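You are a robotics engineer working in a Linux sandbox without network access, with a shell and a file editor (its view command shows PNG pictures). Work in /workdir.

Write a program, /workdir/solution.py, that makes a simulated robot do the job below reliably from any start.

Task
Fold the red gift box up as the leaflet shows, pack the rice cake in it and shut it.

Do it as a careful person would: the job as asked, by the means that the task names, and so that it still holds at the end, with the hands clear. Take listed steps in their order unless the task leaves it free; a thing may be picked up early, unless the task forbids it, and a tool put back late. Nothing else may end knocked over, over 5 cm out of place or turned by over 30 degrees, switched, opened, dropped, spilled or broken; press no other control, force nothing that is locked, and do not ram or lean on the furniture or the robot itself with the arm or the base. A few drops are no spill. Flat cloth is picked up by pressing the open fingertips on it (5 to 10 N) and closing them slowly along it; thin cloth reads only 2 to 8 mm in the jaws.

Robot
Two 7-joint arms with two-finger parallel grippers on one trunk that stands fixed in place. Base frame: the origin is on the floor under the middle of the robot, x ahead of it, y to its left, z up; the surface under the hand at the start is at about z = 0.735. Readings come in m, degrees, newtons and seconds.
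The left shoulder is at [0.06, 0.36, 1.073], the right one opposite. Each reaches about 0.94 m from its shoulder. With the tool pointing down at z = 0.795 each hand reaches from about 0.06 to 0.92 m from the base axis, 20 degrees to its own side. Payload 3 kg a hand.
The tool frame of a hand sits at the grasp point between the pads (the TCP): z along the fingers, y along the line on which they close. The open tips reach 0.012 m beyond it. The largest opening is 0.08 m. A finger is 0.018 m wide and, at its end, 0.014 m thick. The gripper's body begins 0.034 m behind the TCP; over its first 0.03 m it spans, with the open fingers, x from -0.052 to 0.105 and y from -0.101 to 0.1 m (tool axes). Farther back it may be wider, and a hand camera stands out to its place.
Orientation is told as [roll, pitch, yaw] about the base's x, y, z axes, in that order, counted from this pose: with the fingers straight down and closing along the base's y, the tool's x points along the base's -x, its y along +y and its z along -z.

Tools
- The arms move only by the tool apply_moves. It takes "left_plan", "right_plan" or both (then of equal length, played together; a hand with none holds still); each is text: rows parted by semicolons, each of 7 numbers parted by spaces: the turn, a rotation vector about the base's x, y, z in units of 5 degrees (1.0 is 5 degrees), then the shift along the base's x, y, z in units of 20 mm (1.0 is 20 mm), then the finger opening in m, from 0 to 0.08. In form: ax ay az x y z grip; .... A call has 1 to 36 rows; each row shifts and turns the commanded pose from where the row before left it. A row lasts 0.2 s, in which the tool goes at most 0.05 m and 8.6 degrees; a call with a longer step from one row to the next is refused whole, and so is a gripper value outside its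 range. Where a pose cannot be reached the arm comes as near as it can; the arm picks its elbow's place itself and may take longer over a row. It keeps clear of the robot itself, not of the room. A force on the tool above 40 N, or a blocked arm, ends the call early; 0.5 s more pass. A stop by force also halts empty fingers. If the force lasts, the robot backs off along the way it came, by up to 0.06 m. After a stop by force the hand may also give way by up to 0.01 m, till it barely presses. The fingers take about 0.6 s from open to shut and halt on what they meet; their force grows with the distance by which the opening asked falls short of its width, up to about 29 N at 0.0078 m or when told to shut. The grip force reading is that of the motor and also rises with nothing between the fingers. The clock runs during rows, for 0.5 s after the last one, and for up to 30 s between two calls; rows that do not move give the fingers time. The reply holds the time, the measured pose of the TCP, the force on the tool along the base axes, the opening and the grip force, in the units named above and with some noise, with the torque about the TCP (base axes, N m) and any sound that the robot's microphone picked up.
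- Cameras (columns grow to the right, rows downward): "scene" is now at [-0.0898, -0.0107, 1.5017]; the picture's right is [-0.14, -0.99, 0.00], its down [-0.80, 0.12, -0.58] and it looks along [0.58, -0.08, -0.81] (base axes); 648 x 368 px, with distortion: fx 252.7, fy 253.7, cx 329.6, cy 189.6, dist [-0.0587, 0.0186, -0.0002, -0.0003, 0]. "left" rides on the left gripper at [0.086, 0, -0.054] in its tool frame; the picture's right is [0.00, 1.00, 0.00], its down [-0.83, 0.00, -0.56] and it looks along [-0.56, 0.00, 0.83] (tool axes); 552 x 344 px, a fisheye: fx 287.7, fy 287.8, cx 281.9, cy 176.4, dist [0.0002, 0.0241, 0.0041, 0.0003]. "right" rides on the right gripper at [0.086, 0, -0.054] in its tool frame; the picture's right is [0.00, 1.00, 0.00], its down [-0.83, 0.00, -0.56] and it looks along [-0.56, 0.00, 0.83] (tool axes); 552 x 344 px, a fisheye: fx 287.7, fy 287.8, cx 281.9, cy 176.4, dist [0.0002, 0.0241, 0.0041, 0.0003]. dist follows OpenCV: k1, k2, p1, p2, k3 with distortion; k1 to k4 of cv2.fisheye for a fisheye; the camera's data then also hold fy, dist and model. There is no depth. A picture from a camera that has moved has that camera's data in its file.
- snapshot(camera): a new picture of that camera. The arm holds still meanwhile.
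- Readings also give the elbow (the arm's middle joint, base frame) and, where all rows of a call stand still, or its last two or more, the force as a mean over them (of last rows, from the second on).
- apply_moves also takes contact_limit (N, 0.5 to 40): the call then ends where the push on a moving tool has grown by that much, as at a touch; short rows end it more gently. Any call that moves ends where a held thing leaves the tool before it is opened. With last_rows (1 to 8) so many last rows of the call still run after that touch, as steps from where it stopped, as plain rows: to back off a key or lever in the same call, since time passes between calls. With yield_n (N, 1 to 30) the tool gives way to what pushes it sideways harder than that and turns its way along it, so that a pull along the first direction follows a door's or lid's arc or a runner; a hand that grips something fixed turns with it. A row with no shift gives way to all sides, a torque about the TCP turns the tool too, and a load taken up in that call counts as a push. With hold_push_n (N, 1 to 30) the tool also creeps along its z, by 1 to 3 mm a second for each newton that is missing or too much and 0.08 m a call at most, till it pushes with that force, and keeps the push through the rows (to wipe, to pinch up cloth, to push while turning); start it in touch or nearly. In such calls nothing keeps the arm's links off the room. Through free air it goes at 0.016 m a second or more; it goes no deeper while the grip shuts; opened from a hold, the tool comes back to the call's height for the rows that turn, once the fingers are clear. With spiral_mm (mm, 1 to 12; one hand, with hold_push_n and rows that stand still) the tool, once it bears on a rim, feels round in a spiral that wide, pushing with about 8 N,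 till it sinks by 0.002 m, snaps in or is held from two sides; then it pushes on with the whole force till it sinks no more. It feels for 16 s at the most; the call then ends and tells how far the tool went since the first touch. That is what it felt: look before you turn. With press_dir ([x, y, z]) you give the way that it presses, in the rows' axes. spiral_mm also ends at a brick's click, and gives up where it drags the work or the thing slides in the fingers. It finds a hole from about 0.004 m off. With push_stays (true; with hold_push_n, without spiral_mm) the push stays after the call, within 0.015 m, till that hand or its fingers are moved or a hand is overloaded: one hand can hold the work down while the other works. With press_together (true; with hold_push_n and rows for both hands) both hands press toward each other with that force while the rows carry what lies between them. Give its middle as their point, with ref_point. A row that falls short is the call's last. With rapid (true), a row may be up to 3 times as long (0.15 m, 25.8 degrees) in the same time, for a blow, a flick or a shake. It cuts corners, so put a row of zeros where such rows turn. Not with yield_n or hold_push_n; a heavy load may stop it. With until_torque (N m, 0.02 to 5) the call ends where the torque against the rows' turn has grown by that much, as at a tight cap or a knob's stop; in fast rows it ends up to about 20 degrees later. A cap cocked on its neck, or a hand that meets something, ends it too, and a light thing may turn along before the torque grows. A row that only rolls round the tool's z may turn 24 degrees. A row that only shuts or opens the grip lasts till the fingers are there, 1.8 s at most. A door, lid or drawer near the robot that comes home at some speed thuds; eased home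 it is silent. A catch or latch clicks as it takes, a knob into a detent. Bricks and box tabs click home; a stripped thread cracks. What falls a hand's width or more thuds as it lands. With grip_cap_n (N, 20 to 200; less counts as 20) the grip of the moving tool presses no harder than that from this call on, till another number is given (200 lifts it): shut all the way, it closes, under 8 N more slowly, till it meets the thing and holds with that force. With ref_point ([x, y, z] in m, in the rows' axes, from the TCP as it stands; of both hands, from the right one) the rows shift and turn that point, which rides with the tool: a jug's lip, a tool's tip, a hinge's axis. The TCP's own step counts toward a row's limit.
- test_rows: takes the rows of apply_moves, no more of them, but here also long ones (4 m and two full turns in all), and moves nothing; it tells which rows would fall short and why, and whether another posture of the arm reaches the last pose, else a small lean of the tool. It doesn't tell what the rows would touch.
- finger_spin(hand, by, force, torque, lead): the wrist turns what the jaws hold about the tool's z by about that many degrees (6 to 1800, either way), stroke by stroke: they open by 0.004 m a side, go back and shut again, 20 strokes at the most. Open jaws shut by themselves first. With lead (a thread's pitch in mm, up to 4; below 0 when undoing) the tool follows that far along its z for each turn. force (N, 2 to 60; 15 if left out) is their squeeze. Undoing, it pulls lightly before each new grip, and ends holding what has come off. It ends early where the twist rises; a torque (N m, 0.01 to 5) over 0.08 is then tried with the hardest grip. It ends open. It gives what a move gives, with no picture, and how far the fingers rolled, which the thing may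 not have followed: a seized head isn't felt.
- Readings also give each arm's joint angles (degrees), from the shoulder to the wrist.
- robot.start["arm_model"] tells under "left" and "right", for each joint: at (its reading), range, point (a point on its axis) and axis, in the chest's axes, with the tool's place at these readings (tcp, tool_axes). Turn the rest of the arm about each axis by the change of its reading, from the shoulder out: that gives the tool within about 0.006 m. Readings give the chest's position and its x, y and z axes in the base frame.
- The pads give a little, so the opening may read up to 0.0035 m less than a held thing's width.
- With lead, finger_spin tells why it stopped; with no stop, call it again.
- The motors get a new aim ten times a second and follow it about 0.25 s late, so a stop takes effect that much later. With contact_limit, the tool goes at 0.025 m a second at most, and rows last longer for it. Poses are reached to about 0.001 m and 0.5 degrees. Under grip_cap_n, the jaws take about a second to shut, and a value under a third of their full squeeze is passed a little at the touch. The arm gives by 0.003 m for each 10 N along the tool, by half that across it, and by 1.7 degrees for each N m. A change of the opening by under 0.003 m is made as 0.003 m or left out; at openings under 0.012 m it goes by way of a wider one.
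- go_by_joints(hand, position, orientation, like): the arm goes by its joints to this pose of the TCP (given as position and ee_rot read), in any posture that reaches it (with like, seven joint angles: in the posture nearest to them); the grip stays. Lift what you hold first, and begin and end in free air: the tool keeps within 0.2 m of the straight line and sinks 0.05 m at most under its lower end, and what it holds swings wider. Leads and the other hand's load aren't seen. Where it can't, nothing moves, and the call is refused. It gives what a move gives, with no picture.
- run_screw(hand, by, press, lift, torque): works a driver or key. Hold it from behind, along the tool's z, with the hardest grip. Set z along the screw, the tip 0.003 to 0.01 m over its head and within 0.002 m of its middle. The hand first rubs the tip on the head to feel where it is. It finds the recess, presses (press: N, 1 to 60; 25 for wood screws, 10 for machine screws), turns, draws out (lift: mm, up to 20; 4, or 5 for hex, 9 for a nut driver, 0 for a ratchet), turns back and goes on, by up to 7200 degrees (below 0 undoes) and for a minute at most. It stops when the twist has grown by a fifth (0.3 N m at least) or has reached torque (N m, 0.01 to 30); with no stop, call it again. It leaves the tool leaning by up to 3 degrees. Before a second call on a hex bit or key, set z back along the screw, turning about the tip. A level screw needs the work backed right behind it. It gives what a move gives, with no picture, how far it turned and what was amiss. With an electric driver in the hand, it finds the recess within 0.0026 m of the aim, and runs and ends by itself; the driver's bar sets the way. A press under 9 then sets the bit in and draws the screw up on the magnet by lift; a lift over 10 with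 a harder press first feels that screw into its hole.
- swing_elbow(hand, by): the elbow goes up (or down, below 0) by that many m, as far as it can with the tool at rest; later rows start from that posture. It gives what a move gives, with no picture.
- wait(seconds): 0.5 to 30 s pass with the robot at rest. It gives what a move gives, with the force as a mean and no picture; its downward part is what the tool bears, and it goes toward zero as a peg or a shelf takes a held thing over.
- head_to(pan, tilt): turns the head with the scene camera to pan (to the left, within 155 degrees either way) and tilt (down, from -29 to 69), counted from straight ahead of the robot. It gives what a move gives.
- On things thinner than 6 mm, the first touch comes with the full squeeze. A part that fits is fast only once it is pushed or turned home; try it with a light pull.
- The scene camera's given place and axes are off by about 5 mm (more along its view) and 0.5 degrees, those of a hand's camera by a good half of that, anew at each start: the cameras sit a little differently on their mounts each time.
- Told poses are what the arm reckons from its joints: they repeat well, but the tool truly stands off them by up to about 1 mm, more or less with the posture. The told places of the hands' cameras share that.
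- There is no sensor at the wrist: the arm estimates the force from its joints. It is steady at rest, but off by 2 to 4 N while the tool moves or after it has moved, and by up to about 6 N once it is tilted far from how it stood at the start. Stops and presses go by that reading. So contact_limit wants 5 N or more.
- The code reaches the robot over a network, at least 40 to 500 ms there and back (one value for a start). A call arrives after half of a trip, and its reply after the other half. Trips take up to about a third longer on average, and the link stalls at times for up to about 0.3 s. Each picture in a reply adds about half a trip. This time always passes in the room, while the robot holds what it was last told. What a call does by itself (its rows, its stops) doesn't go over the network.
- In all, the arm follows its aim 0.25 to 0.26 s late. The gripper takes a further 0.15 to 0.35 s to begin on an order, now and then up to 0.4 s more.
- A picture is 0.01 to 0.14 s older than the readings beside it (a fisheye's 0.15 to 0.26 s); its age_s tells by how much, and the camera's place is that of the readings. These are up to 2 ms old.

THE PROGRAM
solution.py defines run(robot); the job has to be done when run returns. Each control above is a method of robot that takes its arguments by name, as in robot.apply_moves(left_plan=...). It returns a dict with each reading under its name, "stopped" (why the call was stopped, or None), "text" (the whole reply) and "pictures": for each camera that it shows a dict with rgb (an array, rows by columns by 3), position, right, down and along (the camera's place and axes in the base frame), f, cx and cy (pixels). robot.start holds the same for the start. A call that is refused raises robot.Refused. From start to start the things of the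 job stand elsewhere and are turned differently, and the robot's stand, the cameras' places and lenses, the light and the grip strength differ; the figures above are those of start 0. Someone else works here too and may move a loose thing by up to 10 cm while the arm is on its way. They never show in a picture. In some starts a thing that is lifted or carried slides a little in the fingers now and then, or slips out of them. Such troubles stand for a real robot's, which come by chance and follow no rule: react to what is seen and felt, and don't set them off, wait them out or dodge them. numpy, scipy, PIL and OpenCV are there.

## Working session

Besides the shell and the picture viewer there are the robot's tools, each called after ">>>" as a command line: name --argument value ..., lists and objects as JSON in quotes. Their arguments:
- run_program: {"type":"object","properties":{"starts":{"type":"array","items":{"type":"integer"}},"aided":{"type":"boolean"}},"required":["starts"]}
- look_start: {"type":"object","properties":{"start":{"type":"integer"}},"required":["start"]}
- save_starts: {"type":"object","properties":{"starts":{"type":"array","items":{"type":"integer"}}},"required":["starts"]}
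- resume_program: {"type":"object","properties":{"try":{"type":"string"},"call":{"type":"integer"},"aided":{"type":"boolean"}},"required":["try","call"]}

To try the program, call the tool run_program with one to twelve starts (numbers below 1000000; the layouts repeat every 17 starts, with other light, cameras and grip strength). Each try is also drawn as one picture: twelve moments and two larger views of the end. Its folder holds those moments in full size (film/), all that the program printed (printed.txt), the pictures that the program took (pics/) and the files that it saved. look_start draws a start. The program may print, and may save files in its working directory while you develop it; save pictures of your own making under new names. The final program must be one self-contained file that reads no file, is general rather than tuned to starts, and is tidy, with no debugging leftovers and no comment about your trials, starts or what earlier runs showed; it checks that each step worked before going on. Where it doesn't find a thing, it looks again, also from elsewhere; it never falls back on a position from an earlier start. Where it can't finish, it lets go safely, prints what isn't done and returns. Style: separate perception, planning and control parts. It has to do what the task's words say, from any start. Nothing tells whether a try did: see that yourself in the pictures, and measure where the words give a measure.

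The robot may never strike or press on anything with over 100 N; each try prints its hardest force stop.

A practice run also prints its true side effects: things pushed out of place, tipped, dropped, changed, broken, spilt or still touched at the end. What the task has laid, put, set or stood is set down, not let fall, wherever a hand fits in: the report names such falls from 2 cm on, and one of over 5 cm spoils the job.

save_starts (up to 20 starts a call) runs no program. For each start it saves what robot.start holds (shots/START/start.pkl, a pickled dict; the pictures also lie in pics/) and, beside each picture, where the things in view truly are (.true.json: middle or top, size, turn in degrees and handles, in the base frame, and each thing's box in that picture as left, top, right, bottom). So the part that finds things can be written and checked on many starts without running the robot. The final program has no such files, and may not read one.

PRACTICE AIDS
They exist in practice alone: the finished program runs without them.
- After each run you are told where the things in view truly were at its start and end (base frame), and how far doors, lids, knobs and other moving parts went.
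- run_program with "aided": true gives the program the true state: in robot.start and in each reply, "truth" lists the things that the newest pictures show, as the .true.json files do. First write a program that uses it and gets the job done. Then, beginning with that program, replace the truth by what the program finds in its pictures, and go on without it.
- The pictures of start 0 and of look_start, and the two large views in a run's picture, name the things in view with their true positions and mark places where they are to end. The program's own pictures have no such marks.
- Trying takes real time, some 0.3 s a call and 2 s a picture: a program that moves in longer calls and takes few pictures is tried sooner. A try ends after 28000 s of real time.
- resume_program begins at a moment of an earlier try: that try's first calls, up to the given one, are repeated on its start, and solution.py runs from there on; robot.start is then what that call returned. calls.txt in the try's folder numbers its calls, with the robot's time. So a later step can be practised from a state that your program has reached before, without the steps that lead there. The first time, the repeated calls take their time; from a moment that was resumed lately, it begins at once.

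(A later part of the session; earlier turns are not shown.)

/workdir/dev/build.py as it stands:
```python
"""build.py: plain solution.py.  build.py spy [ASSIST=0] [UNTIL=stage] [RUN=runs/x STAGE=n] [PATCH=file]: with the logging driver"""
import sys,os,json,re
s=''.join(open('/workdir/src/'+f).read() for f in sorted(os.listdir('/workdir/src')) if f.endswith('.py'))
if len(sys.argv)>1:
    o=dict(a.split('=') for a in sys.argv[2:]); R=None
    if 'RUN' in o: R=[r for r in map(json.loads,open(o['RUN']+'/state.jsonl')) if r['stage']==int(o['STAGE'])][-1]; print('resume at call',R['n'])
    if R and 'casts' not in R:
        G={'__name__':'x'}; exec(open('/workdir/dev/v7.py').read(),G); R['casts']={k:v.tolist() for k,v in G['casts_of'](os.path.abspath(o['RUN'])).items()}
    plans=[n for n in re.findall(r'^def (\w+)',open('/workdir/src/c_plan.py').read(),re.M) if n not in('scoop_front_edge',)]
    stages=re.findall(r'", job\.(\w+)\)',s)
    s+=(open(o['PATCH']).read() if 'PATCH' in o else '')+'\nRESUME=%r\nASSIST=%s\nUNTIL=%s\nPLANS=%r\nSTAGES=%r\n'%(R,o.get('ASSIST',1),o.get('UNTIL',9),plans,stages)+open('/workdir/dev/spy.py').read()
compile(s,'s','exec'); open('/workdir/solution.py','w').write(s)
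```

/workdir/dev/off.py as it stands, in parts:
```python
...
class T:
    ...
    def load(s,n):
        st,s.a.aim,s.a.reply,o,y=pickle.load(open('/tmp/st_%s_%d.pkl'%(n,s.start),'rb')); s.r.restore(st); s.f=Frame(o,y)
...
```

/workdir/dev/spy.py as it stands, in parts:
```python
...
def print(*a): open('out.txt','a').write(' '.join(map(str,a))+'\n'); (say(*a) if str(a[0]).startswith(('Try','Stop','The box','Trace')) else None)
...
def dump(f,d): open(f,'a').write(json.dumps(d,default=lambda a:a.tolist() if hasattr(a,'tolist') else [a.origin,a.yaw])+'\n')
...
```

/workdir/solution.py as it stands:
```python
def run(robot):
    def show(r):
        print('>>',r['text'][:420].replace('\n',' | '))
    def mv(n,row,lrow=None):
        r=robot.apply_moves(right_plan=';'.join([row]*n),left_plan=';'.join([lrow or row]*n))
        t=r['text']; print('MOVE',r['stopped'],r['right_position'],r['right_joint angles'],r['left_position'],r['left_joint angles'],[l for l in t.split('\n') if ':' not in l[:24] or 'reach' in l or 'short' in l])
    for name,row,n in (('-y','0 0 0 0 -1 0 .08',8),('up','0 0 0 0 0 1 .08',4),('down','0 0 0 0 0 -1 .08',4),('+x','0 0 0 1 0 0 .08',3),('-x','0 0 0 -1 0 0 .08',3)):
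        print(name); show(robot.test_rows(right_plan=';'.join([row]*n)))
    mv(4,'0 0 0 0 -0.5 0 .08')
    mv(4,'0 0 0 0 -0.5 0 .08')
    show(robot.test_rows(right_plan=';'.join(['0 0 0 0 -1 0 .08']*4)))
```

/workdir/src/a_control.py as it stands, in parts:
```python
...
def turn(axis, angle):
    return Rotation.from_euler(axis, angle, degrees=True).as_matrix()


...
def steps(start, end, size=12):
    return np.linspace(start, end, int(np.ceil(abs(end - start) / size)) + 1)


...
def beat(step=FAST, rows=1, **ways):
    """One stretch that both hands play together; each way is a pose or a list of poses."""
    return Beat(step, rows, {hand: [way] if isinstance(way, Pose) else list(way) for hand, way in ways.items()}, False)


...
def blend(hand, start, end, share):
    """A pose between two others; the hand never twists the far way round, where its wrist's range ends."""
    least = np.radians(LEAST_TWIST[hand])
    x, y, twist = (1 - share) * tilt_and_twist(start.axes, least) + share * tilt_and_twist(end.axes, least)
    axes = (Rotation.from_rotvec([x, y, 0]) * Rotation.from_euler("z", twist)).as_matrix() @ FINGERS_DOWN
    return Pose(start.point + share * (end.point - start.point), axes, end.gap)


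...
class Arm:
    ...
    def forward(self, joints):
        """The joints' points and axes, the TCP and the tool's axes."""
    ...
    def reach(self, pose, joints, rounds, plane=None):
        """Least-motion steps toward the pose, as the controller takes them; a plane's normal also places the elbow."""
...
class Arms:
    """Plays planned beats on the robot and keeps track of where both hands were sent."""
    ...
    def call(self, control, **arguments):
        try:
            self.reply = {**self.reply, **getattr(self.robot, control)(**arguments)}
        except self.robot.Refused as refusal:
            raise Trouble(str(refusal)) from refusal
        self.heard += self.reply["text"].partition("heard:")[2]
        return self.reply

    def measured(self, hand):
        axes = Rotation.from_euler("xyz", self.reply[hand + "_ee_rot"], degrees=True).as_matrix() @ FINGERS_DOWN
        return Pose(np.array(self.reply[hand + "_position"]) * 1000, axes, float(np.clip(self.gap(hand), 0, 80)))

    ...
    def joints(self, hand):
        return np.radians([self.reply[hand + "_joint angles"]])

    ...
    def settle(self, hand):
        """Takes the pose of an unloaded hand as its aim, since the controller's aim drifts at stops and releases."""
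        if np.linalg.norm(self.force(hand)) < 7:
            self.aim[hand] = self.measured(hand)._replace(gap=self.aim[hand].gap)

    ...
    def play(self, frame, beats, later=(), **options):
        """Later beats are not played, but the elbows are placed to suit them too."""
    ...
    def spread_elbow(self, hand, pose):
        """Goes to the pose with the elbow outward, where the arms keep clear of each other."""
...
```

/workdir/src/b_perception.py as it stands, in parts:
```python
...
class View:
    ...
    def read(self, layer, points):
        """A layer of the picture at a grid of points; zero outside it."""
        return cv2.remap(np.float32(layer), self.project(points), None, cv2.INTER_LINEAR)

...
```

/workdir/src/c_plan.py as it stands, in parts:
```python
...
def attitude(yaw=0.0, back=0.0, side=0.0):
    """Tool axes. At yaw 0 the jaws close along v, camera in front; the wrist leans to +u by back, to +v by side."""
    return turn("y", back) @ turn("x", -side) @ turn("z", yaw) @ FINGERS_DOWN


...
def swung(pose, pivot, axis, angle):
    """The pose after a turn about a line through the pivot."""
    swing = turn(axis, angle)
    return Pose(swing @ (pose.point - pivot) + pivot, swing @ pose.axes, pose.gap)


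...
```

```bash
cd /workdir && python3 dev/build.py && cat >> solution.py <<'E'


def run(robot):
    import json
    arms = Arms(robot); out = []
    for hand, sg in (("right", -1), ("left", 1)):
        arms.spread_elbow(hand, arms.aim[hand])
    arms.play(GROUND, [beat(left=Pose(np.array([560, 330, 260.]), attitude(0), 80))])
    hand = "right"; arm = arms.arm[hand]
    for lean, twist in ((18, 180), (18, 90), (0, 180)):
      axes = turn("y", -lean) @ attitude(twist)
      arms.play(GROUND, [beat(right=Pose(np.array([500, -330, 150.]), axes, 80))])
      for swivel in ((20, 10, 30, 40, 50, 60, 70, 80) if twist == 180 and lean else (60, 40, 20)):
        for _ in range(2):
            q = arms.joints(hand); goal = q
            for s in steps(arm.swivel(q)[0], swivel): goal = arm.swung(arms.measured(hand), goal, s)
            rise = (arm.forward(goal)[0][0, 3, 2] - arm.forward(q)[0][0, 3, 2]) / 1000
            if abs(rise) > 0.002:
                try: arms.call("swing_elbow", hand=hand, by=float(rise))
                except Trouble as t: print(t)
        arms.settle(hand); start = arms.aim[hand]; q0 = arms.joints(hand)
        print(lean, twist, swivel, arm.swivel(q0).round(), np.degrees(q0).round())
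        for y in (-260, -330, -420):
            for z in (790, 860, 930):
                first = Pose(np.array([start.point[0] - 40, y, z]), start.axes, 80)
                way = [start] + [blend(hand, start, first, s) for s in (.25, .5, .75, 1)]
                way += [first._replace(point=first.point - (5 * k, 0, 0)) for k in range(1, 33)]
                text = robot.test_rows(right_plan=";".join(map(row_text, way, way[1:])))["text"]
                m = re.search(r"\(row (\d+): ([^;]*)", text)
                q, qs = q0, []
                for p in way[1:]:
                    q = arm.reach(p, q, 4)[0]; qs.append(np.degrees(q[0]).round(1).tolist())
                out.append(dict(lean=lean, twist=twist, swivel=swivel, y=y, z=z, row=m and int(m[1]), why=m and m[2], qs=qs,
                                x=[float(p.point[0]) for p in way[1:]]))
    json.dump(out, open("bound.json", "w"))
E
python3 -c "compile(open('/workdir/solution.py').read(),'s','exec')"; grep -n "^GROUND\|^def steps" -A2 src/*.py | head -12
```

```text
src/a_control.py:34:def steps(start, end, size=12):
src/a_control.py-35-    return np.linspace(start, end, int(np.ceil(abs(end - start) / size)) + 1)
src/a_control.py-36-
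--
src/b_perception.py:359:GROUND = Frame((0, 0, TABLE_TOP + BOARD), 0)
src/b_perception.py:360:GROUND_GRID = np.arange(100, 1100, 5.0), np.arange(-700, 700, 5.0)
src/b_perception.py-361-
src/b_perception.py-362-
```

>>> run_program --starts '[731]' --aided true

```text
start 731: the program ran to its end; ended at 87 s after 156 calls; force stops 0; side effects: none; picture: runs/106_start731/film.png
truly, at the start (base frame, m): red gift box middle [0.386, -0.192, 0.745], turned -89.0 degrees; rice cake middle [0.488, 0.082, 0.765], turned -3.0 degrees; red gift box inside top [0.39, -0.192, 0.747], turned -89.0 degrees; red gift box right inner wall middle [0.389, -0.384, 0.745], turned to -0.0 degrees (shut 90.0, open 0.0); red gift box right back ear middle [0.462, -0.305, 0.745], turned to 0.0 degrees (shut 90.0, open 0.0); red gift box right lid wing middle [0.538, -0.297, 0.745], turned to 0.0 degrees (shut 90.0, open 0.0); red gift box right wall top middle [0.389, -0.352, 0.745], turned to -0.0 degrees (shut 90.0, open 0.0); red gift box right outer wall middle [0.388, -0.32, 0.745], turned to 0.0 degrees (shut 90.0, open 0.0); red gift box left lid wing middle [0.534, -0.08, 0.745], turned to 0.0 degrees (shut 90.0, open 0.0); red gift box left back ear middle [0.458, -0.075, 0.745], turned to 0.0 degrees (shut 90.0, open 0.0); red gift box left inner wall middle [0.382, 0.001, 0.745], turned to -0.0 degrees (shut 90.0, open 0.0); red gift box right front ear middle [0.314, -0.308, 0.745], turned to -0.0 degrees (shut 90.0, open 0.0); red gift box left wall top middle [0.383, -0.031, 0.745], turned to -0.0 degrees (shut 90.0, open 0.0); gift box leaflet middle [0.749, -0.185, 0.877], turned -89.0 degrees; red gift box lid middle [0.536, -0.189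, 0.745], turned to -0.0 degrees (shut 90.0, open 0.0); red gift box left outer wall middle [0.383, -0.064, 0.745], turned to 0.0 degrees (shut 90.0, open 0.0)
truly, at the end (base frame, m): red gift box middle [0.386, -0.192, 0.745], turned -89.0 degrees; rice cake middle [0.488, 0.082, 0.765], turned -3.0 degrees; red gift box inside top [0.39, -0.192, 0.747], turned -89.0 degrees; red gift box right back ear middle [0.462, -0.305, 0.745], turned to 0.0 degrees (shut 90.0, open 0.0); red gift box right lid wing middle [0.538, -0.297, 0.745], turned to 0.0 degrees (shut 90.0, open 0.0); red gift box right outer wall middle [0.388, -0.32, 0.745], turned to 0.0 degrees (shut 90.0, open 0.0); red gift box right wall top middle [0.389, -0.352, 0.745], turned to -0.0 degrees (shut 90.0, open 0.0); red gift box right inner wall middle [0.389, -0.384, 0.745], turned to -0.0 degrees (shut 90.0, open 0.0); red gift box back wall middle [0.462, -0.19, 0.745], turned to -0.0 degrees (shut 90.0, open 0.0); red gift box lid middle [0.536, -0.189, 0.745], turned to -0.0 degrees (shut 90.0, open 0.0); gift box work board middle [0.571, -0.188, 0.739], turned -89.0 degrees; red gift box tuck flap middle [0.607, -0.187, 0.745], turned to -0.0 degrees (shut 90.0, open 0.0); red gift box right front ear middle [0.314, -0.308, 0.745], turned to -0.0 degrees (shut 90.0, open 0.0); red gift box front wall middle [0.31, -0.193, 0.745], turned to 0.0 degrees (shut 90.0, open 0.0); gift box leaflet middle [0.749, -0.185, 0.877], turned -89.0 degrees; red gift box left lid wing middle [0.534, -0.08, 0.745], turned to 0.0 degrees (shut 90.0, open 0.0)
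truly, parts that move: red gift box right inner wall turns from 90 (shut) to 0 (open) degrees: -0 at the start, -0 to -0 on the way, -0 at the end; red gift box right back ear turns from 90 (shut) to 0 (open) degrees: 0 at the start, 0 to 0 on the way, 0 at the end; red gift box right lid wing turns from 90 (shut) to 0 (open) degrees: 0 at the start, 0 to 0 on the way, 0 at the end; red gift box right wall top turns from 90 (shut) to 0 (open) degrees: -0 at the start, -0 to -0 on the way, -0 at the end; red gift box right outer wall turns from 90 (shut) to 0 (open) degrees: 0 at the start, 0 to 0 on the way, 0 at the end; red gift box left lid wing turns from 90 (shut) to 0 (open) degrees: 0 at the start, 0 to 0 on the way, 0 at the end; red gift box left back ear turns from 90 (shut) to 0 (open) degrees: 0 at the start, 0 to 0 on the way, 0 at the end; red gift box left inner wall turns from 90 (shut) to 0 (open) degrees: -0 at the start, -0 to -0 on the way, -0 at the end
18 180 20 [21.] [[ -93.   21.   86.  153.  -69.   18. -125.]]
18 180 10 [13.] [[ -92.   14.   86.  154.  -60.   12. -131.]]
18 180 30 [29.] [[ -93.   29.   86.  152.  -77.   26. -121.]]
18 180 40 [39.] [[ -94.   40.   88.  151.  -84.   35. -119.]]
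18 180 50 [50.] [[ -95.   50.   88.  151.  -89.   44. -118.]]
18 180 60 [61.] [[ -95.   61.   89.  151.  -93.   54. -118.]]
18 180 70 [68.] [[ -95.   68.   90.  151.  -96.   61. -119.]]
18 180 80 [80.] [[ -95.   80.   90.  152. -101.   71. -120.]]
18 90 60 [61.] [[-95.  61.  89. 151. -94.  54. -28.]]
18 90 40 [39.] [[-94.  39.  87. 152. -84.  34. -29.]]
18 90 20 [20.] [[-92.  20.  85. 153. -70.  18. -35.]]
0 180 60 [59.] [[ -87.   59.   90.  142.  -70.   66. -129.]]
0 180 40 [40.] [[ -87.   40.   87.  144.  -56.   50. -137.]]
0 180 20 [22.] [[ -86.   22.   86.  146.  -38.   38. -149.]]
```

```bash
cd /workdir && export OMP_NUM_THREADS=1 OPENBLAS_NUM_THREADS=1 && python3 dev/build.py && ls runs/106_start731 && cat > /tmp/k2.py <<'E'
import pickle,json,numpy as np
exec(open('/workdir/solution.py').read())
np.set_printoptions(precision=0,suppress=True,linewidth=170)
st=pickle.load(open('/workdir/shots/731/start.pkl','rb')); A=Arm(st,'right')
D=json.load(open('/workdir/runs/106_start731/bound.json'))
last=None
for d in D:
    k=(d['lean'],d['twist'],d['swivel'])
    if k!=last: print('\n',k,end=' '); last=k
    if not d['row']: print('   -    ',end=' |'); continue
    q=np.radians([d['qs'][d['row']-1]]); p=A.forward(q)[0][0]
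    print('x%3.0f d%3.0f%s'%(d['x'][d['row']-1],np.linalg.norm(p[4]-p[0]),'' if 'body' in d['why'] else '*'),end=' |')
print(); print({d['why'] for d in D})
E
python3 /tmp/k2.py
```

```text
bound.json
calls.txt
film
film.png
pics
printed.txt
solution.py

 (18, 180, 20)    -     |x396 d268 |x366 d214 |   -     |   -     |x386 d218 |   -     |x381 d252 |x381 d218 |
 (18, 180, 10)    -     |x346 d202* |x371 d217 |   -     |   -     |x386 d216 |   -     |x386 d256 |x386 d221 |
 (18, 180, 30)    -     |x345 d222* |x365 d216 |   -     |   -     |x385 d219 |   -     |x420 d282 |x385 d224 |
 (18, 180, 40)    -     |x391 d261 |x366 d218 |   -     |   -     |x386 d222 |   -     |x421 d281 |x381 d221 |
 (18, 180, 50)    -     |x346 d215* |x366 d220 |x306 d206 |   -     |x386 d223 |   -     |x421 d278 |x386 d228 |
 (18, 180, 60)    -     |x326 d192 |x366 d222 |x301 d193 |   -     |x386 d225 |   -     |x426 d280 |x386 d229 |
 (18, 180, 70)    -     |x391 d252 |x366 d222 |   -     |   -     |x386 d225 |   -     |x421 d273 |x381 d225 |
 (18, 180, 80)    -     |x321 d181 |x366 d222 |x306 d185 |   -     |x386 d225 |   -     |x421 d270 |x386 d230 |
 (18, 90, 60)    -     |x319 d186 |x369 d225 |x299 d192 |   -     |x384 d223 |   -     |x424 d279 |x384 d228 |
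 (18, 90, 40)    -     |x394 d264 |x369 d222 |x304 d214 |   -     |x384 d220 |   -     |x419 d280 |x379 d219 |
 (18, 90, 20)    -     |x394 d244 |x369 d218 |x299 d232 |   -     |x384 d216 |   -     |x384 d256 |x379 d216 |
 (0, 180, 60)    -     |   -     |   -     |   -     |x331 d225* |x321 d217 |   -     |x331 d230 |x316 d219 |
 (0, 180, 40)    -     |   -     |   -     |   -     |x331 d218* |x321 d210 |   -     |x331 d224 |x316 d213 |
 (0, 180, 20)    -     |   -     |   -     |   -     |x336 d214 |x321 d205 |   -     |x331 d216 |x316 d207 |
{None, "the arm would meet the robot's body", 'joint 4, 7 at its end (1 is at the shoulder)'}
```

```bash
cd /workdir && python3 dev/build.py && cat >> solution.py <<'E'


def run(robot):
    import json
    arms = Arms(robot); out = []
    hand = "right"; arm = arms.arm[hand]
    for swivel in (22, 12, 32, 42, 52, 62, 75):
        for _ in range(2):
            q = arms.joints(hand); goal = q
            for s in steps(arm.swivel(q)[0], swivel): goal = arm.swung(arms.measured(hand), goal, s)
            rise = (arm.forward(goal)[0][0, 3, 2] - arm.forward(q)[0][0, 3, 2]) / 1000
            if abs(rise) > 0.002:
                try: arms.call("swing_elbow", hand=hand, by=float(rise))
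                except Trouble as t: print(t)
        arms.settle(hand); start = arms.aim[hand]; q0 = arms.joints(hand)
        for y in (-270, -300, -330, -370, -420):
            for z in (790, 825, 860, 900):
                a = Pose(start.point + (50, 0, 0), start.axes, 80)
                first = Pose(np.array([start.point[0] + 50, y, z]), start.axes, 80)
                way = [start, a] + [blend(hand, a, first, s) for s in (.25, .5, .75, 1)]
                way += [first._replace(point=first.point - (4 * k, 0, 0)) for k in range(1, 31)]
                text = robot.test_rows(right_plan=";".join(map(row_text, way, way[1:])))["text"]
                q, qs = q0, []
                for p in way[1:]:
                    q = arm.reach(p, q, 4)[0]; qs.append(np.degrees(q[0]).round(1).tolist())
                out.append(dict(swivel=float(arm.swivel(q0)[0]), y=y, z=z, text=text, qs=qs, x=[float(p.point[0]) for p in way[1:]]))
    json.dump(out, open("bound.json", "w"))
E
python3 -c "compile(open('/workdir/solution.py').read(),'s','exec')"
```

```text
(no output)
```

>>> resume_program --try "102_start731" --call 182

```text
start 731: the program ran to its end; ended at 424 s after 151 calls; force stops 0; side effects: gift roll is still touched; picture: runs/107_start731/film.png
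truly, at the start (base frame, m): red gift box middle [0.386, -0.192, 0.745], turned -89.0 degrees; rice cake middle [0.488, 0.082, 0.765], turned -3.0 degrees; red gift box inside top [0.39, -0.192, 0.747], turned -89.0 degrees; red gift box right inner wall middle [0.389, -0.384, 0.745], turned to -0.0 degrees (shut 90.0, open 0.0); red gift box right back ear middle [0.462, -0.305, 0.745], turned to 0.0 degrees (shut 90.0, open 0.0); red gift box right lid wing middle [0.538, -0.297, 0.745], turned to 0.0 degrees (shut 90.0, open 0.0); red gift box right wall top middle [0.389, -0.352, 0.745], turned to -0.0 degrees (shut 90.0, open 0.0); red gift box right outer wall middle [0.388, -0.32, 0.745], turned to 0.0 degrees (shut 90.0, open 0.0); red gift box left lid wing middle [0.534, -0.08, 0.745], turned to 0.0 degrees (shut 90.0, open 0.0); red gift box left back ear middle [0.458, -0.075, 0.745], turned to 0.0 degrees (shut 90.0, open 0.0); red gift box left inner wall middle [0.382, 0.001, 0.745], turned to -0.0 degrees (shut 90.0, open 0.0); red gift box right front ear middle [0.314, -0.308, 0.745], turned to -0.0 degrees (shut 90.0, open 0.0); red gift box left wall top middle [0.383, -0.031, 0.745], turned to -0.0 degrees (shut 90.0, open 0.0); gift box leaflet middle [0.749, -0.185, 0.877], turned -89.0 degrees; red gift box lid middle [0.536, -0.189, 0.745], turned to -0.0 degrees (shut 90.0, open 0.0); red gift box left outer wall middle [0.383, -0.064, 0.745], turned to 0.0 degrees (shut 90.0, open 0.0)
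truly, at the end (base frame, m): red gift box middle [0.421, -0.432, 0.782], turned -76.0 degrees; rice cake middle [0.43, -0.157, 0.84], turned 90.0 degrees; red gift box inside top [0.424, -0.431, 0.78], turned -76.0 degrees; red gift box left wall top middle [0.442, -0.328, 0.819], turned to 84.6 degrees (shut 90.0, open 0.0); red gift box left front ear middle [0.397, -0.34, 0.837], turned to 88.7 degrees (shut 90.0, open 0.0); red gift box left outer wall middle [0.419, -0.331, 0.8], turned to 88.8 degrees (shut 90.0, open 0.0); red gift box left inner wall middle [0.422, -0.337, 0.801], turned to 94.7 degrees (shut 90.0, open 0.0); red gift box left back ear middle [0.451, -0.326, 0.767], turned to 88.7 degrees (shut 90.0, open 0.0); red gift box left lid wing middle [0.522, -0.295, 0.749], turned to 0.9 degrees (shut 90.0, open 0.0); red gift box front wall middle [0.403, -0.437, 0.846], turned to 59.4 degrees (shut 90.0, open 0.0); red gift box back wall middle [0.477, -0.418, 0.747], turned to 55.2 degrees (shut 90.0, open 0.0); gift box work board middle [0.571, -0.188, 0.739], turned -89.0 degrees; red gift box lid middle [0.549, -0.399, 0.748], turned to -4.6 degrees (shut 90.0, open 0.0); red gift box tuck flap middle [0.618, -0.382, 0.746], turned to -1.0 degrees (shut 90.0, open 0.0); red gift box right back ear middle [0.5, -0.519, 0.765], turned to 64.3 degrees (shut 90.0, open 0.0); red gift box right front ear middle [0.431, -0.548, 0.844], turned to -0.7 degrees (shut 90.0, open 0.0)
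truly, parts that move: red gift box right inner wall turns from 90 (shut) to 0 (open) degrees: -0 at the start, -0.5 to -0 on the way, -0.5 at the end; red gift box right back ear turns from 90 (shut) to 0 (open) degrees: 0 at the start, 0 to 64.3 on the way, 64.3 at the end; red gift box right lid wing turns from 90 (shut) to 0 (open) degrees: 0 at the start, 0 to 0.2 on the way, 0.2 at the end; red gift box right wall top turns from 90 (shut) to 0 (open) degrees: -0 at the start, -0 to -0 on the way, -0 at the end; red gift box right outer wall turns from 90 (shut) to 0 (open) degrees: 0 at the start, 0 to 0 on the way, 0 at the end; red gift box left lid wing turns from 90 (shut) to 0 (open) degrees: 0 at the start, 0 to 0.9 on the way, 0.9 at the end; red gift box left back ear turns from 90 (shut) to 0 (open) degrees: 0 at the start, 0 to 88.7 on the way, 88.7 at the end; red gift box left inner wall turns from 90 (shut) to 0 (open) degrees: -0 at the start, -0 to 94.7 on the way, 94.7 at the end
```

```bash
cd /workdir && export OMP_NUM_THREADS=1 OPENBLAS_NUM_THREADS=1 && python3 dev/build.py && cat > /tmp/k2.py <<'E'
import pickle,json,numpy as np
exec(open('/workdir/solution.py').read())
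np.set_printoptions(precision=0,suppress=True,linewidth=170)
st=pickle.load(open('/workdir/shots/731/start.pkl','rb')); A=Arm(st,'right')
D=json.load(open('/workdir/runs/107_start731/bound.json'))
last=None
for d in D:
    k=round(d['swivel'])
    if k!=last: print('\nsw',k,end=' '); last=k
    if d['z']==790: print(' | y%d:'%d['y'],end='')
    m=re.search(r'short: row (\d+)',d['text'])
    if not m: print('  - ',end=''); continue
    print(' %3.0f'%d['x'][int(m[1])-1]+('' if 'body' in d['text'] else '*'),end='')
print()
for d in D[:20:3]: print(d['y'],d['z'],d['text'][:330])
E
python3 /tmp/k2.py
```

```text
sw 22  | y-270:  -   -  413 369 | y-300:  -   -  421 433 | y-330:  -   -  421 381 | y-370:  -   -  425 441 | y-420:  -   -  417 437
sw 12  | y-270:  -   -  413 417 | y-300:  -   -  421 433 | y-330:  -   -  425 437 | y-370:  -   -  425 441 | y-420:  -   -  421 381
sw 30  | y-270:  -   -  413 417 | y-300:  -   -  421 429 | y-330:  -   -  425 437 | y-370:  -   -  425 441 | y-420:  -   -  421 437
sw 41  | y-270:  -   -  417 421 | y-300:  -   -  421 433 | y-330:  -   -  425 437 | y-370:  -   -  425 437 | y-420:  -   -  421 433
sw 52  | y-270:  -   -  417 369 | y-300:  -   -  425 377 | y-330:  -   -  429 385 | y-370:  -   -  397* 389 | y-420:  -   -  425 385 | y-270:  -   -  417 369 | y-300:  -   -  425 377 | y-330:  -   -  429 385 | y-370:  -   -  397* 389 | y-420:  -   -  425 385 | y-270:  -   -  417 369 | y-300:  -   -  425 377 | y-330:  -   -  429 385 | y-370:  -   -  397* 389 | y-420:  -   -  425 385
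-270 790 every row is in reach
-270 900 right hand would fall short: row 31, 32, 33, 34, 35 (row 31: the arm would meet the robot's body; short by 0.004 m and 0.0 degrees; another posture of the arm reaches the last pose)
-300 860 right hand would fall short: row 18, 19, 20, 21, 22, 23, 24, 25, 26, 27, 28, 29, 30, 31, 32, 33, 34, 35 (row 18: the arm would meet the robot's body; short by 0.004 m and 0.0 degrees; another posture of the arm reaches the last pose)
-330 825 every row is in reach
-370 790 every row is in reach
-370 900 right hand would fall short: row 13, 27, 28, 29, 30, 31, 32, 33, 34, 35 (row 13: the arm would meet the robot's body; short by 0.004 m and 0.0 degrees; another posture of the arm reaches the last pose)
-420 860 right hand would fall short: row 19, 20, 21, 22, 23, 24, 25, 26, 27, 28, 29, 30, 31, 32, 33, 34, 35 (row 19: the arm would meet the robot's body; short by 0.004 m and 0.0 degrees; another posture of the arm reaches the last pose)
```

```bash
cd /workdir && python3 dev/build.py && cat >> solution.py <<'E'


def run(robot):
    import json
    arms = Arms(robot); out = []
    hand = "right"; start = arms.aim[hand]
    def test(way): return robot.test_rows(right_plan=";".join(map(row_text, way, way[1:])))["text"]
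    def sweep(lean, twist, y, z, x0, dx):
        axes = turn("y", -lean) @ attitude(twist)
        a = Pose(start.point + (70, 0, 0), start.axes, 80)
        first = Pose(np.array([x0, y, z]), axes, 80)
        way = [start, a, blend(hand, a, first, .5), first] + [first._replace(point=first.point - (dx * k, 0, 0)) for k in range(1, 34)]
        out.append(dict(lean=lean, twist=twist, y=y, z=z, text=test(way), x=[float(p.point[0]) for p in way[1:]]))
    for lean in (0, 5, 9, 12, 15, 18, 21, 24, 28):
        for z in (790, 815, 830, 845, 860, 880, 910):
            sweep(lean, 180, -340, z, 490, 4)
    for z in (830, 845, 860):
        sweep(18, 180, -340, z, 440, 1)
        sweep(18, 180, -340, z, 440, 12)
    for twist in (165, 150, 120, 90, 45):
        sweep(18, twist, -340, 860, 490, 4)
    json.dump(out, open("bound.json", "w"))
E
python3 -c "compile(open('/workdir/solution.py').read(),'s','exec')"
```

```text
(no output)
```

>>> resume_program --try "102_start731" --call 182

```text
start 731: the program ran to its end; ended at 388 s after 74 calls; force stops 0; side effects: gift roll is still touched; picture: runs/108_start731/film.png
truly, at the start (base frame, m): red gift box middle [0.386, -0.192, 0.745], turned -89.0 degrees; rice cake middle [0.488, 0.082, 0.765], turned -3.0 degrees; red gift box inside top [0.39, -0.192, 0.747], turned -89.0 degrees; red gift box right inner wall middle [0.389, -0.384, 0.745], turned to -0.0 degrees (shut 90.0, open 0.0); red gift box right back ear middle [0.462, -0.305, 0.745], turned to 0.0 degrees (shut 90.0, open 0.0); red gift box right lid wing middle [0.538, -0.297, 0.745], turned to 0.0 degrees (shut 90.0, open 0.0); red gift box right wall top middle [0.389, -0.352, 0.745], turned to -0.0 degrees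 (shut 90.0, open 0.0); red gift box right outer wall middle [0.388, -0.32, 0.745], turned to 0.0 degrees (shut 90.0, open 0.0); red gift box left lid wing middle [0.534, -0.08, 0.745], turned to 0.0 degrees (shut 90.0, open 0.0); red gift box left back ear middle [0.458, -0.075, 0.745], turned to 0.0 degrees (shut 90.0, open 0.0); red gift box left inner wall middle [0.382, 0.001, 0.745], turned to -0.0 degrees (shut 90.0, open 0.0); red gift box right front ear middle [0.314, -0.308, 0.745], turned to -0.0 degrees (shut 90.0, open 0.0); red gift box left wall top middle [0.383, -0.031, 0.745], turned to -0.0 degrees (shut 90.0, open 0.0); gift box leaflet middle [0.749, -0.185, 0.877], turned -89.0 degrees; red gift box lid middle [0.536, -0.189, 0.745], turned to -0.0 degrees (shut 90.0, open 0.0); red gift box left outer wall middle [0.383, -0.064, 0.745], turned to 0.0 degrees (shut 90.0, open 0.0)
truly, at the end (base frame, m): red gift box middle [0.421, -0.432, 0.782], turned -76.0 degrees; rice cake middle [0.43, -0.157, 0.841], turned 90.0 degrees; red gift box inside top [0.424, -0.431, 0.78], turned -76.0 degrees; red gift box left wall top middle [0.442, -0.327, 0.819], turned to 84.6 degrees (shut 90.0, open 0.0); red gift box left front ear middle [0.397, -0.339, 0.837], turned to 88.7 degrees (shut 90.0, open 0.0); red gift box left outer wall middle [0.419, -0.33, 0.8], turned to 88.8 degrees (shut 90.0, open 0.0); red gift box left inner wall middle [0.422, -0.337, 0.801], turned to 94.7 degrees (shut 90.0, open 0.0); red gift box left back ear middle [0.451, -0.326, 0.767], turned to 88.7 degrees (shut 90.0, open 0.0); red gift box left lid wing middle [0.522, -0.294, 0.749], turned to 0.9 degrees (shut 90.0, open 0.0); red gift box front wall middle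 [0.403, -0.436, 0.846], turned to 59.4 degrees (shut 90.0, open 0.0); red gift box back wall middle [0.477, -0.417, 0.747], turned to 55.2 degrees (shut 90.0, open 0.0); gift box work board middle [0.571, -0.188, 0.739], turned -89.0 degrees; red gift box lid middle [0.549, -0.399, 0.748], turned to -4.6 degrees (shut 90.0, open 0.0); red gift box tuck flap middle [0.618, -0.382, 0.746], turned to -1.0 degrees (shut 90.0, open 0.0); red gift box right back ear middle [0.5, -0.518, 0.765], turned to 64.3 degrees (shut 90.0, open 0.0); red gift box right front ear middle [0.43, -0.548, 0.844], turned to -0.7 degrees (shut 90.0, open 0.0)
truly, parts that move: red gift box right inner wall turns from 90 (shut) to 0 (open) degrees: -0 at the start, -0.5 to -0 on the way, -0.5 at the end; red gift box right back ear turns from 90 (shut) to 0 (open) degrees: 0 at the start, 0 to 64.3 on the way, 64.3 at the end; red gift box right lid wing turns from 90 (shut) to 0 (open) degrees: 0 at the start, 0 to 0.2 on the way, 0.2 at the end; red gift box right wall top turns from 90 (shut) to 0 (open) degrees: -0 at the start, -0 to -0 on the way, -0 at the end; red gift box right outer wall turns from 90 (shut) to 0 (open) degrees: 0 at the start, 0 to 0 on the way, 0 at the end; red gift box left lid wing turns from 90 (shut) to 0 (open) degrees: 0 at the start, 0 to 0.9 on the way, 0.9 at the end; red gift box left back ear turns from 90 (shut) to 0 (open) degrees: 0 at the start, 0 to 88.7 on the way, 88.7 at the end; red gift box left inner wall turns from 90 (shut) to 0 (open) degrees: -0 at the start, -0 to 94.7 on the way, 94.7 at the end
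```

```bash
cd /workdir && python3 dev/build.py && cat > /tmp/k3.py <<'E'
import json,re,glob
D=json.load(open(sorted(glob.glob('/workdir/runs/*_start731/bound.json'))[-1]))
def spans(d):
    m=re.search(r'short: row ([\d, ]+)',d['text'])
    if not m: return '-'
    r=[int(x) for x in re.findall(r'\d+',m[1])]; g=[[r[0]]]
    for a in r[1:]:
        (g[-1].append(a) if a==g[-1][-1]+1 else g.append([a]))
    return ','.join('%.0f'%d['x'][s[0]-1]+('' if len(s)==1 else '..' if s[-1]==36 else '-%.0f'%d['x'][s[-1]-1]) for s in g)+('' if 'body' in d['text'] else '*')
last=None
for i,d in enumerate(D):
    k=(d['lean'],d['twist'],i>=63)
    if k!=last: print('\nlean',k[:2],end=' '); last=k
    print('| z%d %s'%(d['z'],spans(d)),end=' ')
E
python3 /tmp/k3.py
```

```text
lean (0, 180) | z790 - | z815 378.. | z830 382.. | z845 - | z860 - | z880 - | z910 - 
lean (5, 180) | z790 - | z815 386.. | z830 398.. | z845 402.. | z860 - | z880 - | z910 - 
lean (9, 180) | z790 - | z815 382 | z830 402.. | z845 410.. | z860 418.. | z880 366.. | z910 362.. 
lean (12, 180) | z790 - | z815 - | z830 402 | z845 414.. | z860 422.. | z880 426.. | z910 370.. 
lean (15, 180) | z790 - | z815 - | z830 - | z845 - | z860 422.. | z880 430.. | z910 378.. 
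lean (18, 180) | z790 - | z815 - | z830 - | z845 - | z860 422.. | z880 434.. | z910 426,386.. 
lean (21, 180) | z790 - | z815 - | z830 - | z845 - | z860 - | z880 374.. | z910 390.. 
lean (24, 180) | z790 - | z815 - | z830 - | z845 - | z860 - | z880 - | z910 446,394.. 
lean (28, 180) | z790 - | z815 - | z830 - | z845 - | z860 - | z880 - | z910 - 
lean (18, 180) | z830 - | z830 284,248.. | z845 - | z845 332,248..* | z860 424.. | z860 416.. 
lean (18, 165) | z860 422.. 
lean (18, 150) | z860 422.. 
lean (18, 120) | z860 422.. 
lean (18, 90) | z860 - 
lean (18, 45) | z860 - 
```

```bash
cd /workdir && export OMP_NUM_THREADS=1 OPENBLAS_NUM_THREADS=1; python3 - <<'E'
import json,glob,numpy as np,os
def L(run):
  o=[]
  for f in sorted(glob.glob(run+'/pics/*_left.json')+glob.glob(run+'/pics/*_right.json')):
    d=json.load(open(f)); d=d.get('camera',d)
    R=np.array([d['right'],d['down'],d['along']]).T
    C=np.array([[0,1,0],[-.83,0,-.56],[-.56,0,.83]]).T
    T=R@np.linalg.inv(C); p=np.array(d['position'])-T@[.086,0,-.054]
    o.append((os.path.basename(f)[:-5],(p*1000).round()))
  return o
a=L('runs/102_start731')
for n,p in a[20:120]:
    if int(n[:3])<165 and 'left' in n: print(n[:3],p.astype(int),end='; ')
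print()
print(open('runs/102_start731/printed.txt').read()[:200])
E
sed -n '/^def cake_is_at/,/^def lid_is_down/p' src/b_perception.py | head -50; grep -n "^FAST\|^BRISK\|^SLOW\|FOLD *=\|^TRIES\|^HAND_ROOM\|^CAKE_LANE" src/*.py; sed -n '/^def clamp_side/,/^def on_lid/p;/^def push_lid_back/,/^def set_lid/p' src/c_plan.py; sed -n '/    def fold_lid_flaps/,/    def shut_lid/p' src/d_job.py
```

```text
054 [ 226 -177  808]; 059 [ 256 -175  825]; 070 [341 -21 761]; 080 [ 363 -187  774]; 085 [ 363 -187  774]; 090 [ 363 -187  774]; 097 [407 -29 925]; 103 [ 401 -147  839]; 108 [ 453 -148  839]; 113 [ 453 -148  839]; 119 [ 357 -190  773]; 125 [402 -30 925]; 131 [419 -81 861]; 135 [419 -81 861]; 143 [ 358 -175  770]; 155 [ 358 -176  770]; 161 [340 -72 836]; 
Trying to pack the rice cake: a hand fell short.
Trying to line the rice cake up: a hand fell short.
Trying to line the rice cake up: a hand fell short.
Trying to line the rice cake up: a hand fell sh
def cake_is_at(views, cake):
    """Whether green fills the cake's outline, but for what the fingers hide and what lies in shadow."""
    hull = cake_hull(cake)
    green = sum(view.within(view.leaf, hull) for view in views)
    return green > 0.33 * sum(view.within(np.ones_like(view.leaf), hull) for view in views)


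def green_in_mouth(box, views, margin=0):
    corners = [(u * (HALF_WIDTH + margin), v * (HALF_LENGTH + margin), WALL) for u in (-1, 1) for v in (-1, 1)]
    return sum(view.within(view.leaf, box.frame.to_base(corners)) for view in views)


def cake_is_inside(box, views):
    """Whether green shows in the box's mouth, and none on the rim or beside the box."""
    green = green_in_mouth(box, views, 6)
    return green > 1200 and green_in_mouth(box, views, 40) < 1.15 * green


def lid_is_down(box, views):
src/a_control.py:76:FAST, BRISK, FOLD, SLOW = 45, 22, 10, 4  # mm a row
src/c_plan.py:66:HAND_ROOM = np.array([(25, 355), (47, 225), (82, 170)])  # corners (u, v) of the left hand's room beside the box
src/c_plan.py:67:CAKE_LANE = BOARD_HALF[1] + 43  # the cake waits on the table, along the board's left edge
src/d_job.py:9:TRIES = 3
def clamp_side():
    grip = side_jaws(4, 26, 0, 32)
    return [fly(right=[tips((-10, -220, 150), attitude(40, side=-25), 32), shifted(drawn_back(grip, 80), u=-15, v=-50),
                       drawn_back(grip, 60)]),
            beat(BRISK, right=grip),
            beat(right=grip._replace(gap=0))]


def leave_side(now):
    opened = now["right"]._replace(gap=24)
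    return [beat(right=opened),
            beat(BRISK, right=drawn_back(opened, 50)),
            beat(right=[shifted(drawn_back(opened, 80), v=-60), PARKED])]


def on_lid(wall, lid, along, depth, v):
def push_lid_back(now, wall):
    def pusher(lid, depth=0):
        return put((-9, 0, TIP), on_lid(wall, lid, 116, depth, -60), attitude(), 0)
    arc = [pusher(lid) for lid in steps(wall, -12)]
    start = pusher(wall, 24)
    return [fly(right=[at_height(now["right"], 230), at_height(start, 230)]),
            beat(BRISK, right=start),
            beat(BRISK, right=arc),
            beat(),
            beat(BRISK, right=[pusher(lid) for lid in steps(0, 60)] + [pusher(60, 30)]),
            beat(right=[shifted(pusher(60, 30), v=-130), PARKED])]


def set_lid(now, wall, lid, stages):
    def fold_lid_flaps(self):
        self.attempt("right the lid", self.right_lid)
        self.attempt("fold the tuck flap", self.fold_tuck)
        self.hold_left_wall()
        self.play(MIRRORED, let_go_lid(self.now(MIRRORED)))
        self.look(["lid"])
        self.attempt("fold the right lid wing", self.fold_wing, PLAIN)
        self.play(PLAIN, park(self.now(PLAIN)))
        self.play(MIRRORED, leave_side(self.now(MIRRORED)))
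        self.look(["lid"])

    def right_lid(self):
        self.hold_lid(low=True)
        self.play(MIRRORED, set_lid(self.now(MIRRORED), *self.wall_and_lid(), [(88, 103), (88, 85)]))
        return self.folded("lid", -2, -15)

    def fold_tuck(self):
        self.hold_lid(low=True)
        self.play(PLAIN, fold_tuck(*self.wall_and_lid()))
        return self.folded("tuck flap", 66, 48)

    def fold_wing(self, side):
        if side == PLAIN:
            self.hold_left_wall()
        else:
            self.hold_right_wall()
        wall, lid = self.wall_and_lid()
        self.play(side, fold_wing(self.now(side), wall, lid + 3))
        self.expect({"lid": self.angle("lid") - 7 * (side == PLAIN)})
        return self.folded(f"{SIDE[side]} lid wing", 74, 52)

    def shut_lid(self):
```

```bash
cd /workdir && export OMP_NUM_THREADS=1 OPENBLAS_NUM_THREADS=1 && cat > dev/near.py <<'E'
"""near.py runs...: commanded poses whose TCP comes near the own shoulder, by plan name"""
import json,sys,re,numpy as np,pickle
from scipy.spatial.transform import Rotation as Ro
D=np.diag([-1.,1,-1]); out={}
for run in sys.argv[1:]:
    L=[json.loads(l) for l in open(run+'/log.jsonl')]
    names={}
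    for l in open(run+'/out.txt'):
        m=re.match(r'(\d+) (\S+) t=',l)
        if m: names[int(m[1])]=m[2]
    for a,b in zip(L,L[1:]):
        if b['call']!='apply_moves': continue
        nm=names[min([k for k in names if k>=b['n']] or [max(names)])]
        for h,sg in (('left',1),('right',-1)):
            pl=b['args'].get(h+'_plan')
            if not pl or h+'_position' not in a: continue
            p=np.array(a[h+'_position'])*1000; R=Ro.from_euler('xyz',a[h+'_ee_rot'],degrees=True).as_matrix()@D
            for row in pl.split(';'):
                r=np.array(row.split(),float); p=p+r[3:6]*20; R=Ro.from_rotvec(r[:3]*5,degrees=True).as_matrix()@R
                s=p-(60,360*sg,1073); d=np.linalg.norm(s)
                if d<450:
                    rad=s[:2]/np.linalg.norm(s[:2]); out.setdefault((nm[:44],h),[]).append((d,p[2],np.degrees(np.arcsin(R[:2,2]@rad)),run[-3:],p.tolist(),R.tolist()))
for k,v in out.items():
    m=min(v); print(k,len(v),'min d %.0f z %.0f lean %.0f'%m[:3],m[3],'| z %.0f..%.0f'%(min(x[1] for x in v),max(x[1] for x in v)), 'n<425:',sum(x[0]<425 for x in v))
pickle.dump(out,open('/tmp/near.pkl','wb'))
E
python3 dev/near.py runs/098_start7* runs/092_start629 runs/092_start644 runs/091_start525; grep -l "meet the robot" runs/*/log.jsonl | tr '\n' ' '
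```

```text
('survey', 'right') 19 min d 356 z 997 lean -15 525 | z 997..1058 n<425: 16
('touch_blank', 'right') 96 min d 394 z 896 lean -2 525 | z 762..897 n<425: 29
('bear_down', 'right') 5 min d 438 z 761 lean -27 525 | z 760..761 n<425: 0
('fold_back_wall+fold_back_wall', 'right') 159 min d 335 z 878 lean -15 717 | z 799..950 n<425: 116
('take_front_wall', 'right') 51 min d 322 z 935 lean -5 629 | z 935..964 n<425: 50
('carry', 'right') 67 min d 343 z 956 lean 0 525 | z 955..957 n<425: 44
('park', 'right') 423 min d 389 z 945 lean -0 525 | z 854..946 n<425: 179
('raise_side', 'right') 127 min d 422 z 862 lean -1 644 | z 816..866 n<425: 6
('leave_side', 'right') 211 min d 399 z 923 lean -3 525 | z 809..933 n<425: 92
('take_cake_ends+carry_cake+carry_cake+bring_c', 'right') 107 min d 372 z 949 lean 4 525 | z 949..949 n<425: 84
('carry_cake+carry_cake+bring_cake', 'right') 39 min d 419 z 857 lean 18 525 | z 857..858 n<425: 2
('clear_off', 'right') 196 min d 388 z 949 lean 0 525 | z 923..951 n<425: 167
('fold_wing', 'right') 153 min d 403 z 899 lean -5 525 | z 864..957 n<425: 22
('fold_ear', 'right') 23 min d 399 z 839 lean 1 717 | z 778..839 n<425: 9
('clamp_side', 'right') 73 min d 394 z 896 lean -1 525 | z 822..916 n<425: 38
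('ease_back_crease', 'left') 3 min d 440 z 889 lean 2 716 | z 852..889 n<425: 0
('take_lid~', 'right') 53 min d 378 z 924 lean 1 644 | z 881..932 n<425: 32
('take_wings+wings_in+crease_lid', 'right') 63 min d 408 z 930 lean -7 525 | z 815..932 n<425: 8
('over_cake', 'right') 119 min d 387 z 956 lean -0 525 | z 955..957 n<425: 72
('slide_forward+slide_forward+slide_forward', 'right') 9 min d 390 z 906 lean 0 525 | z 881..929 n<425: 5
('take_ridge+lower_lid+tuck_in+press_lid~', 'right') 23 min d 442 z 816 lean 4 525 | z 812..816 n<425: 0
runs/027_start0/log.jsonl runs/036_start15/log.jsonl runs/046_start117/log.jsonl runs/053_start219/log.jsonl runs/065_start308/log.jsonl 
```

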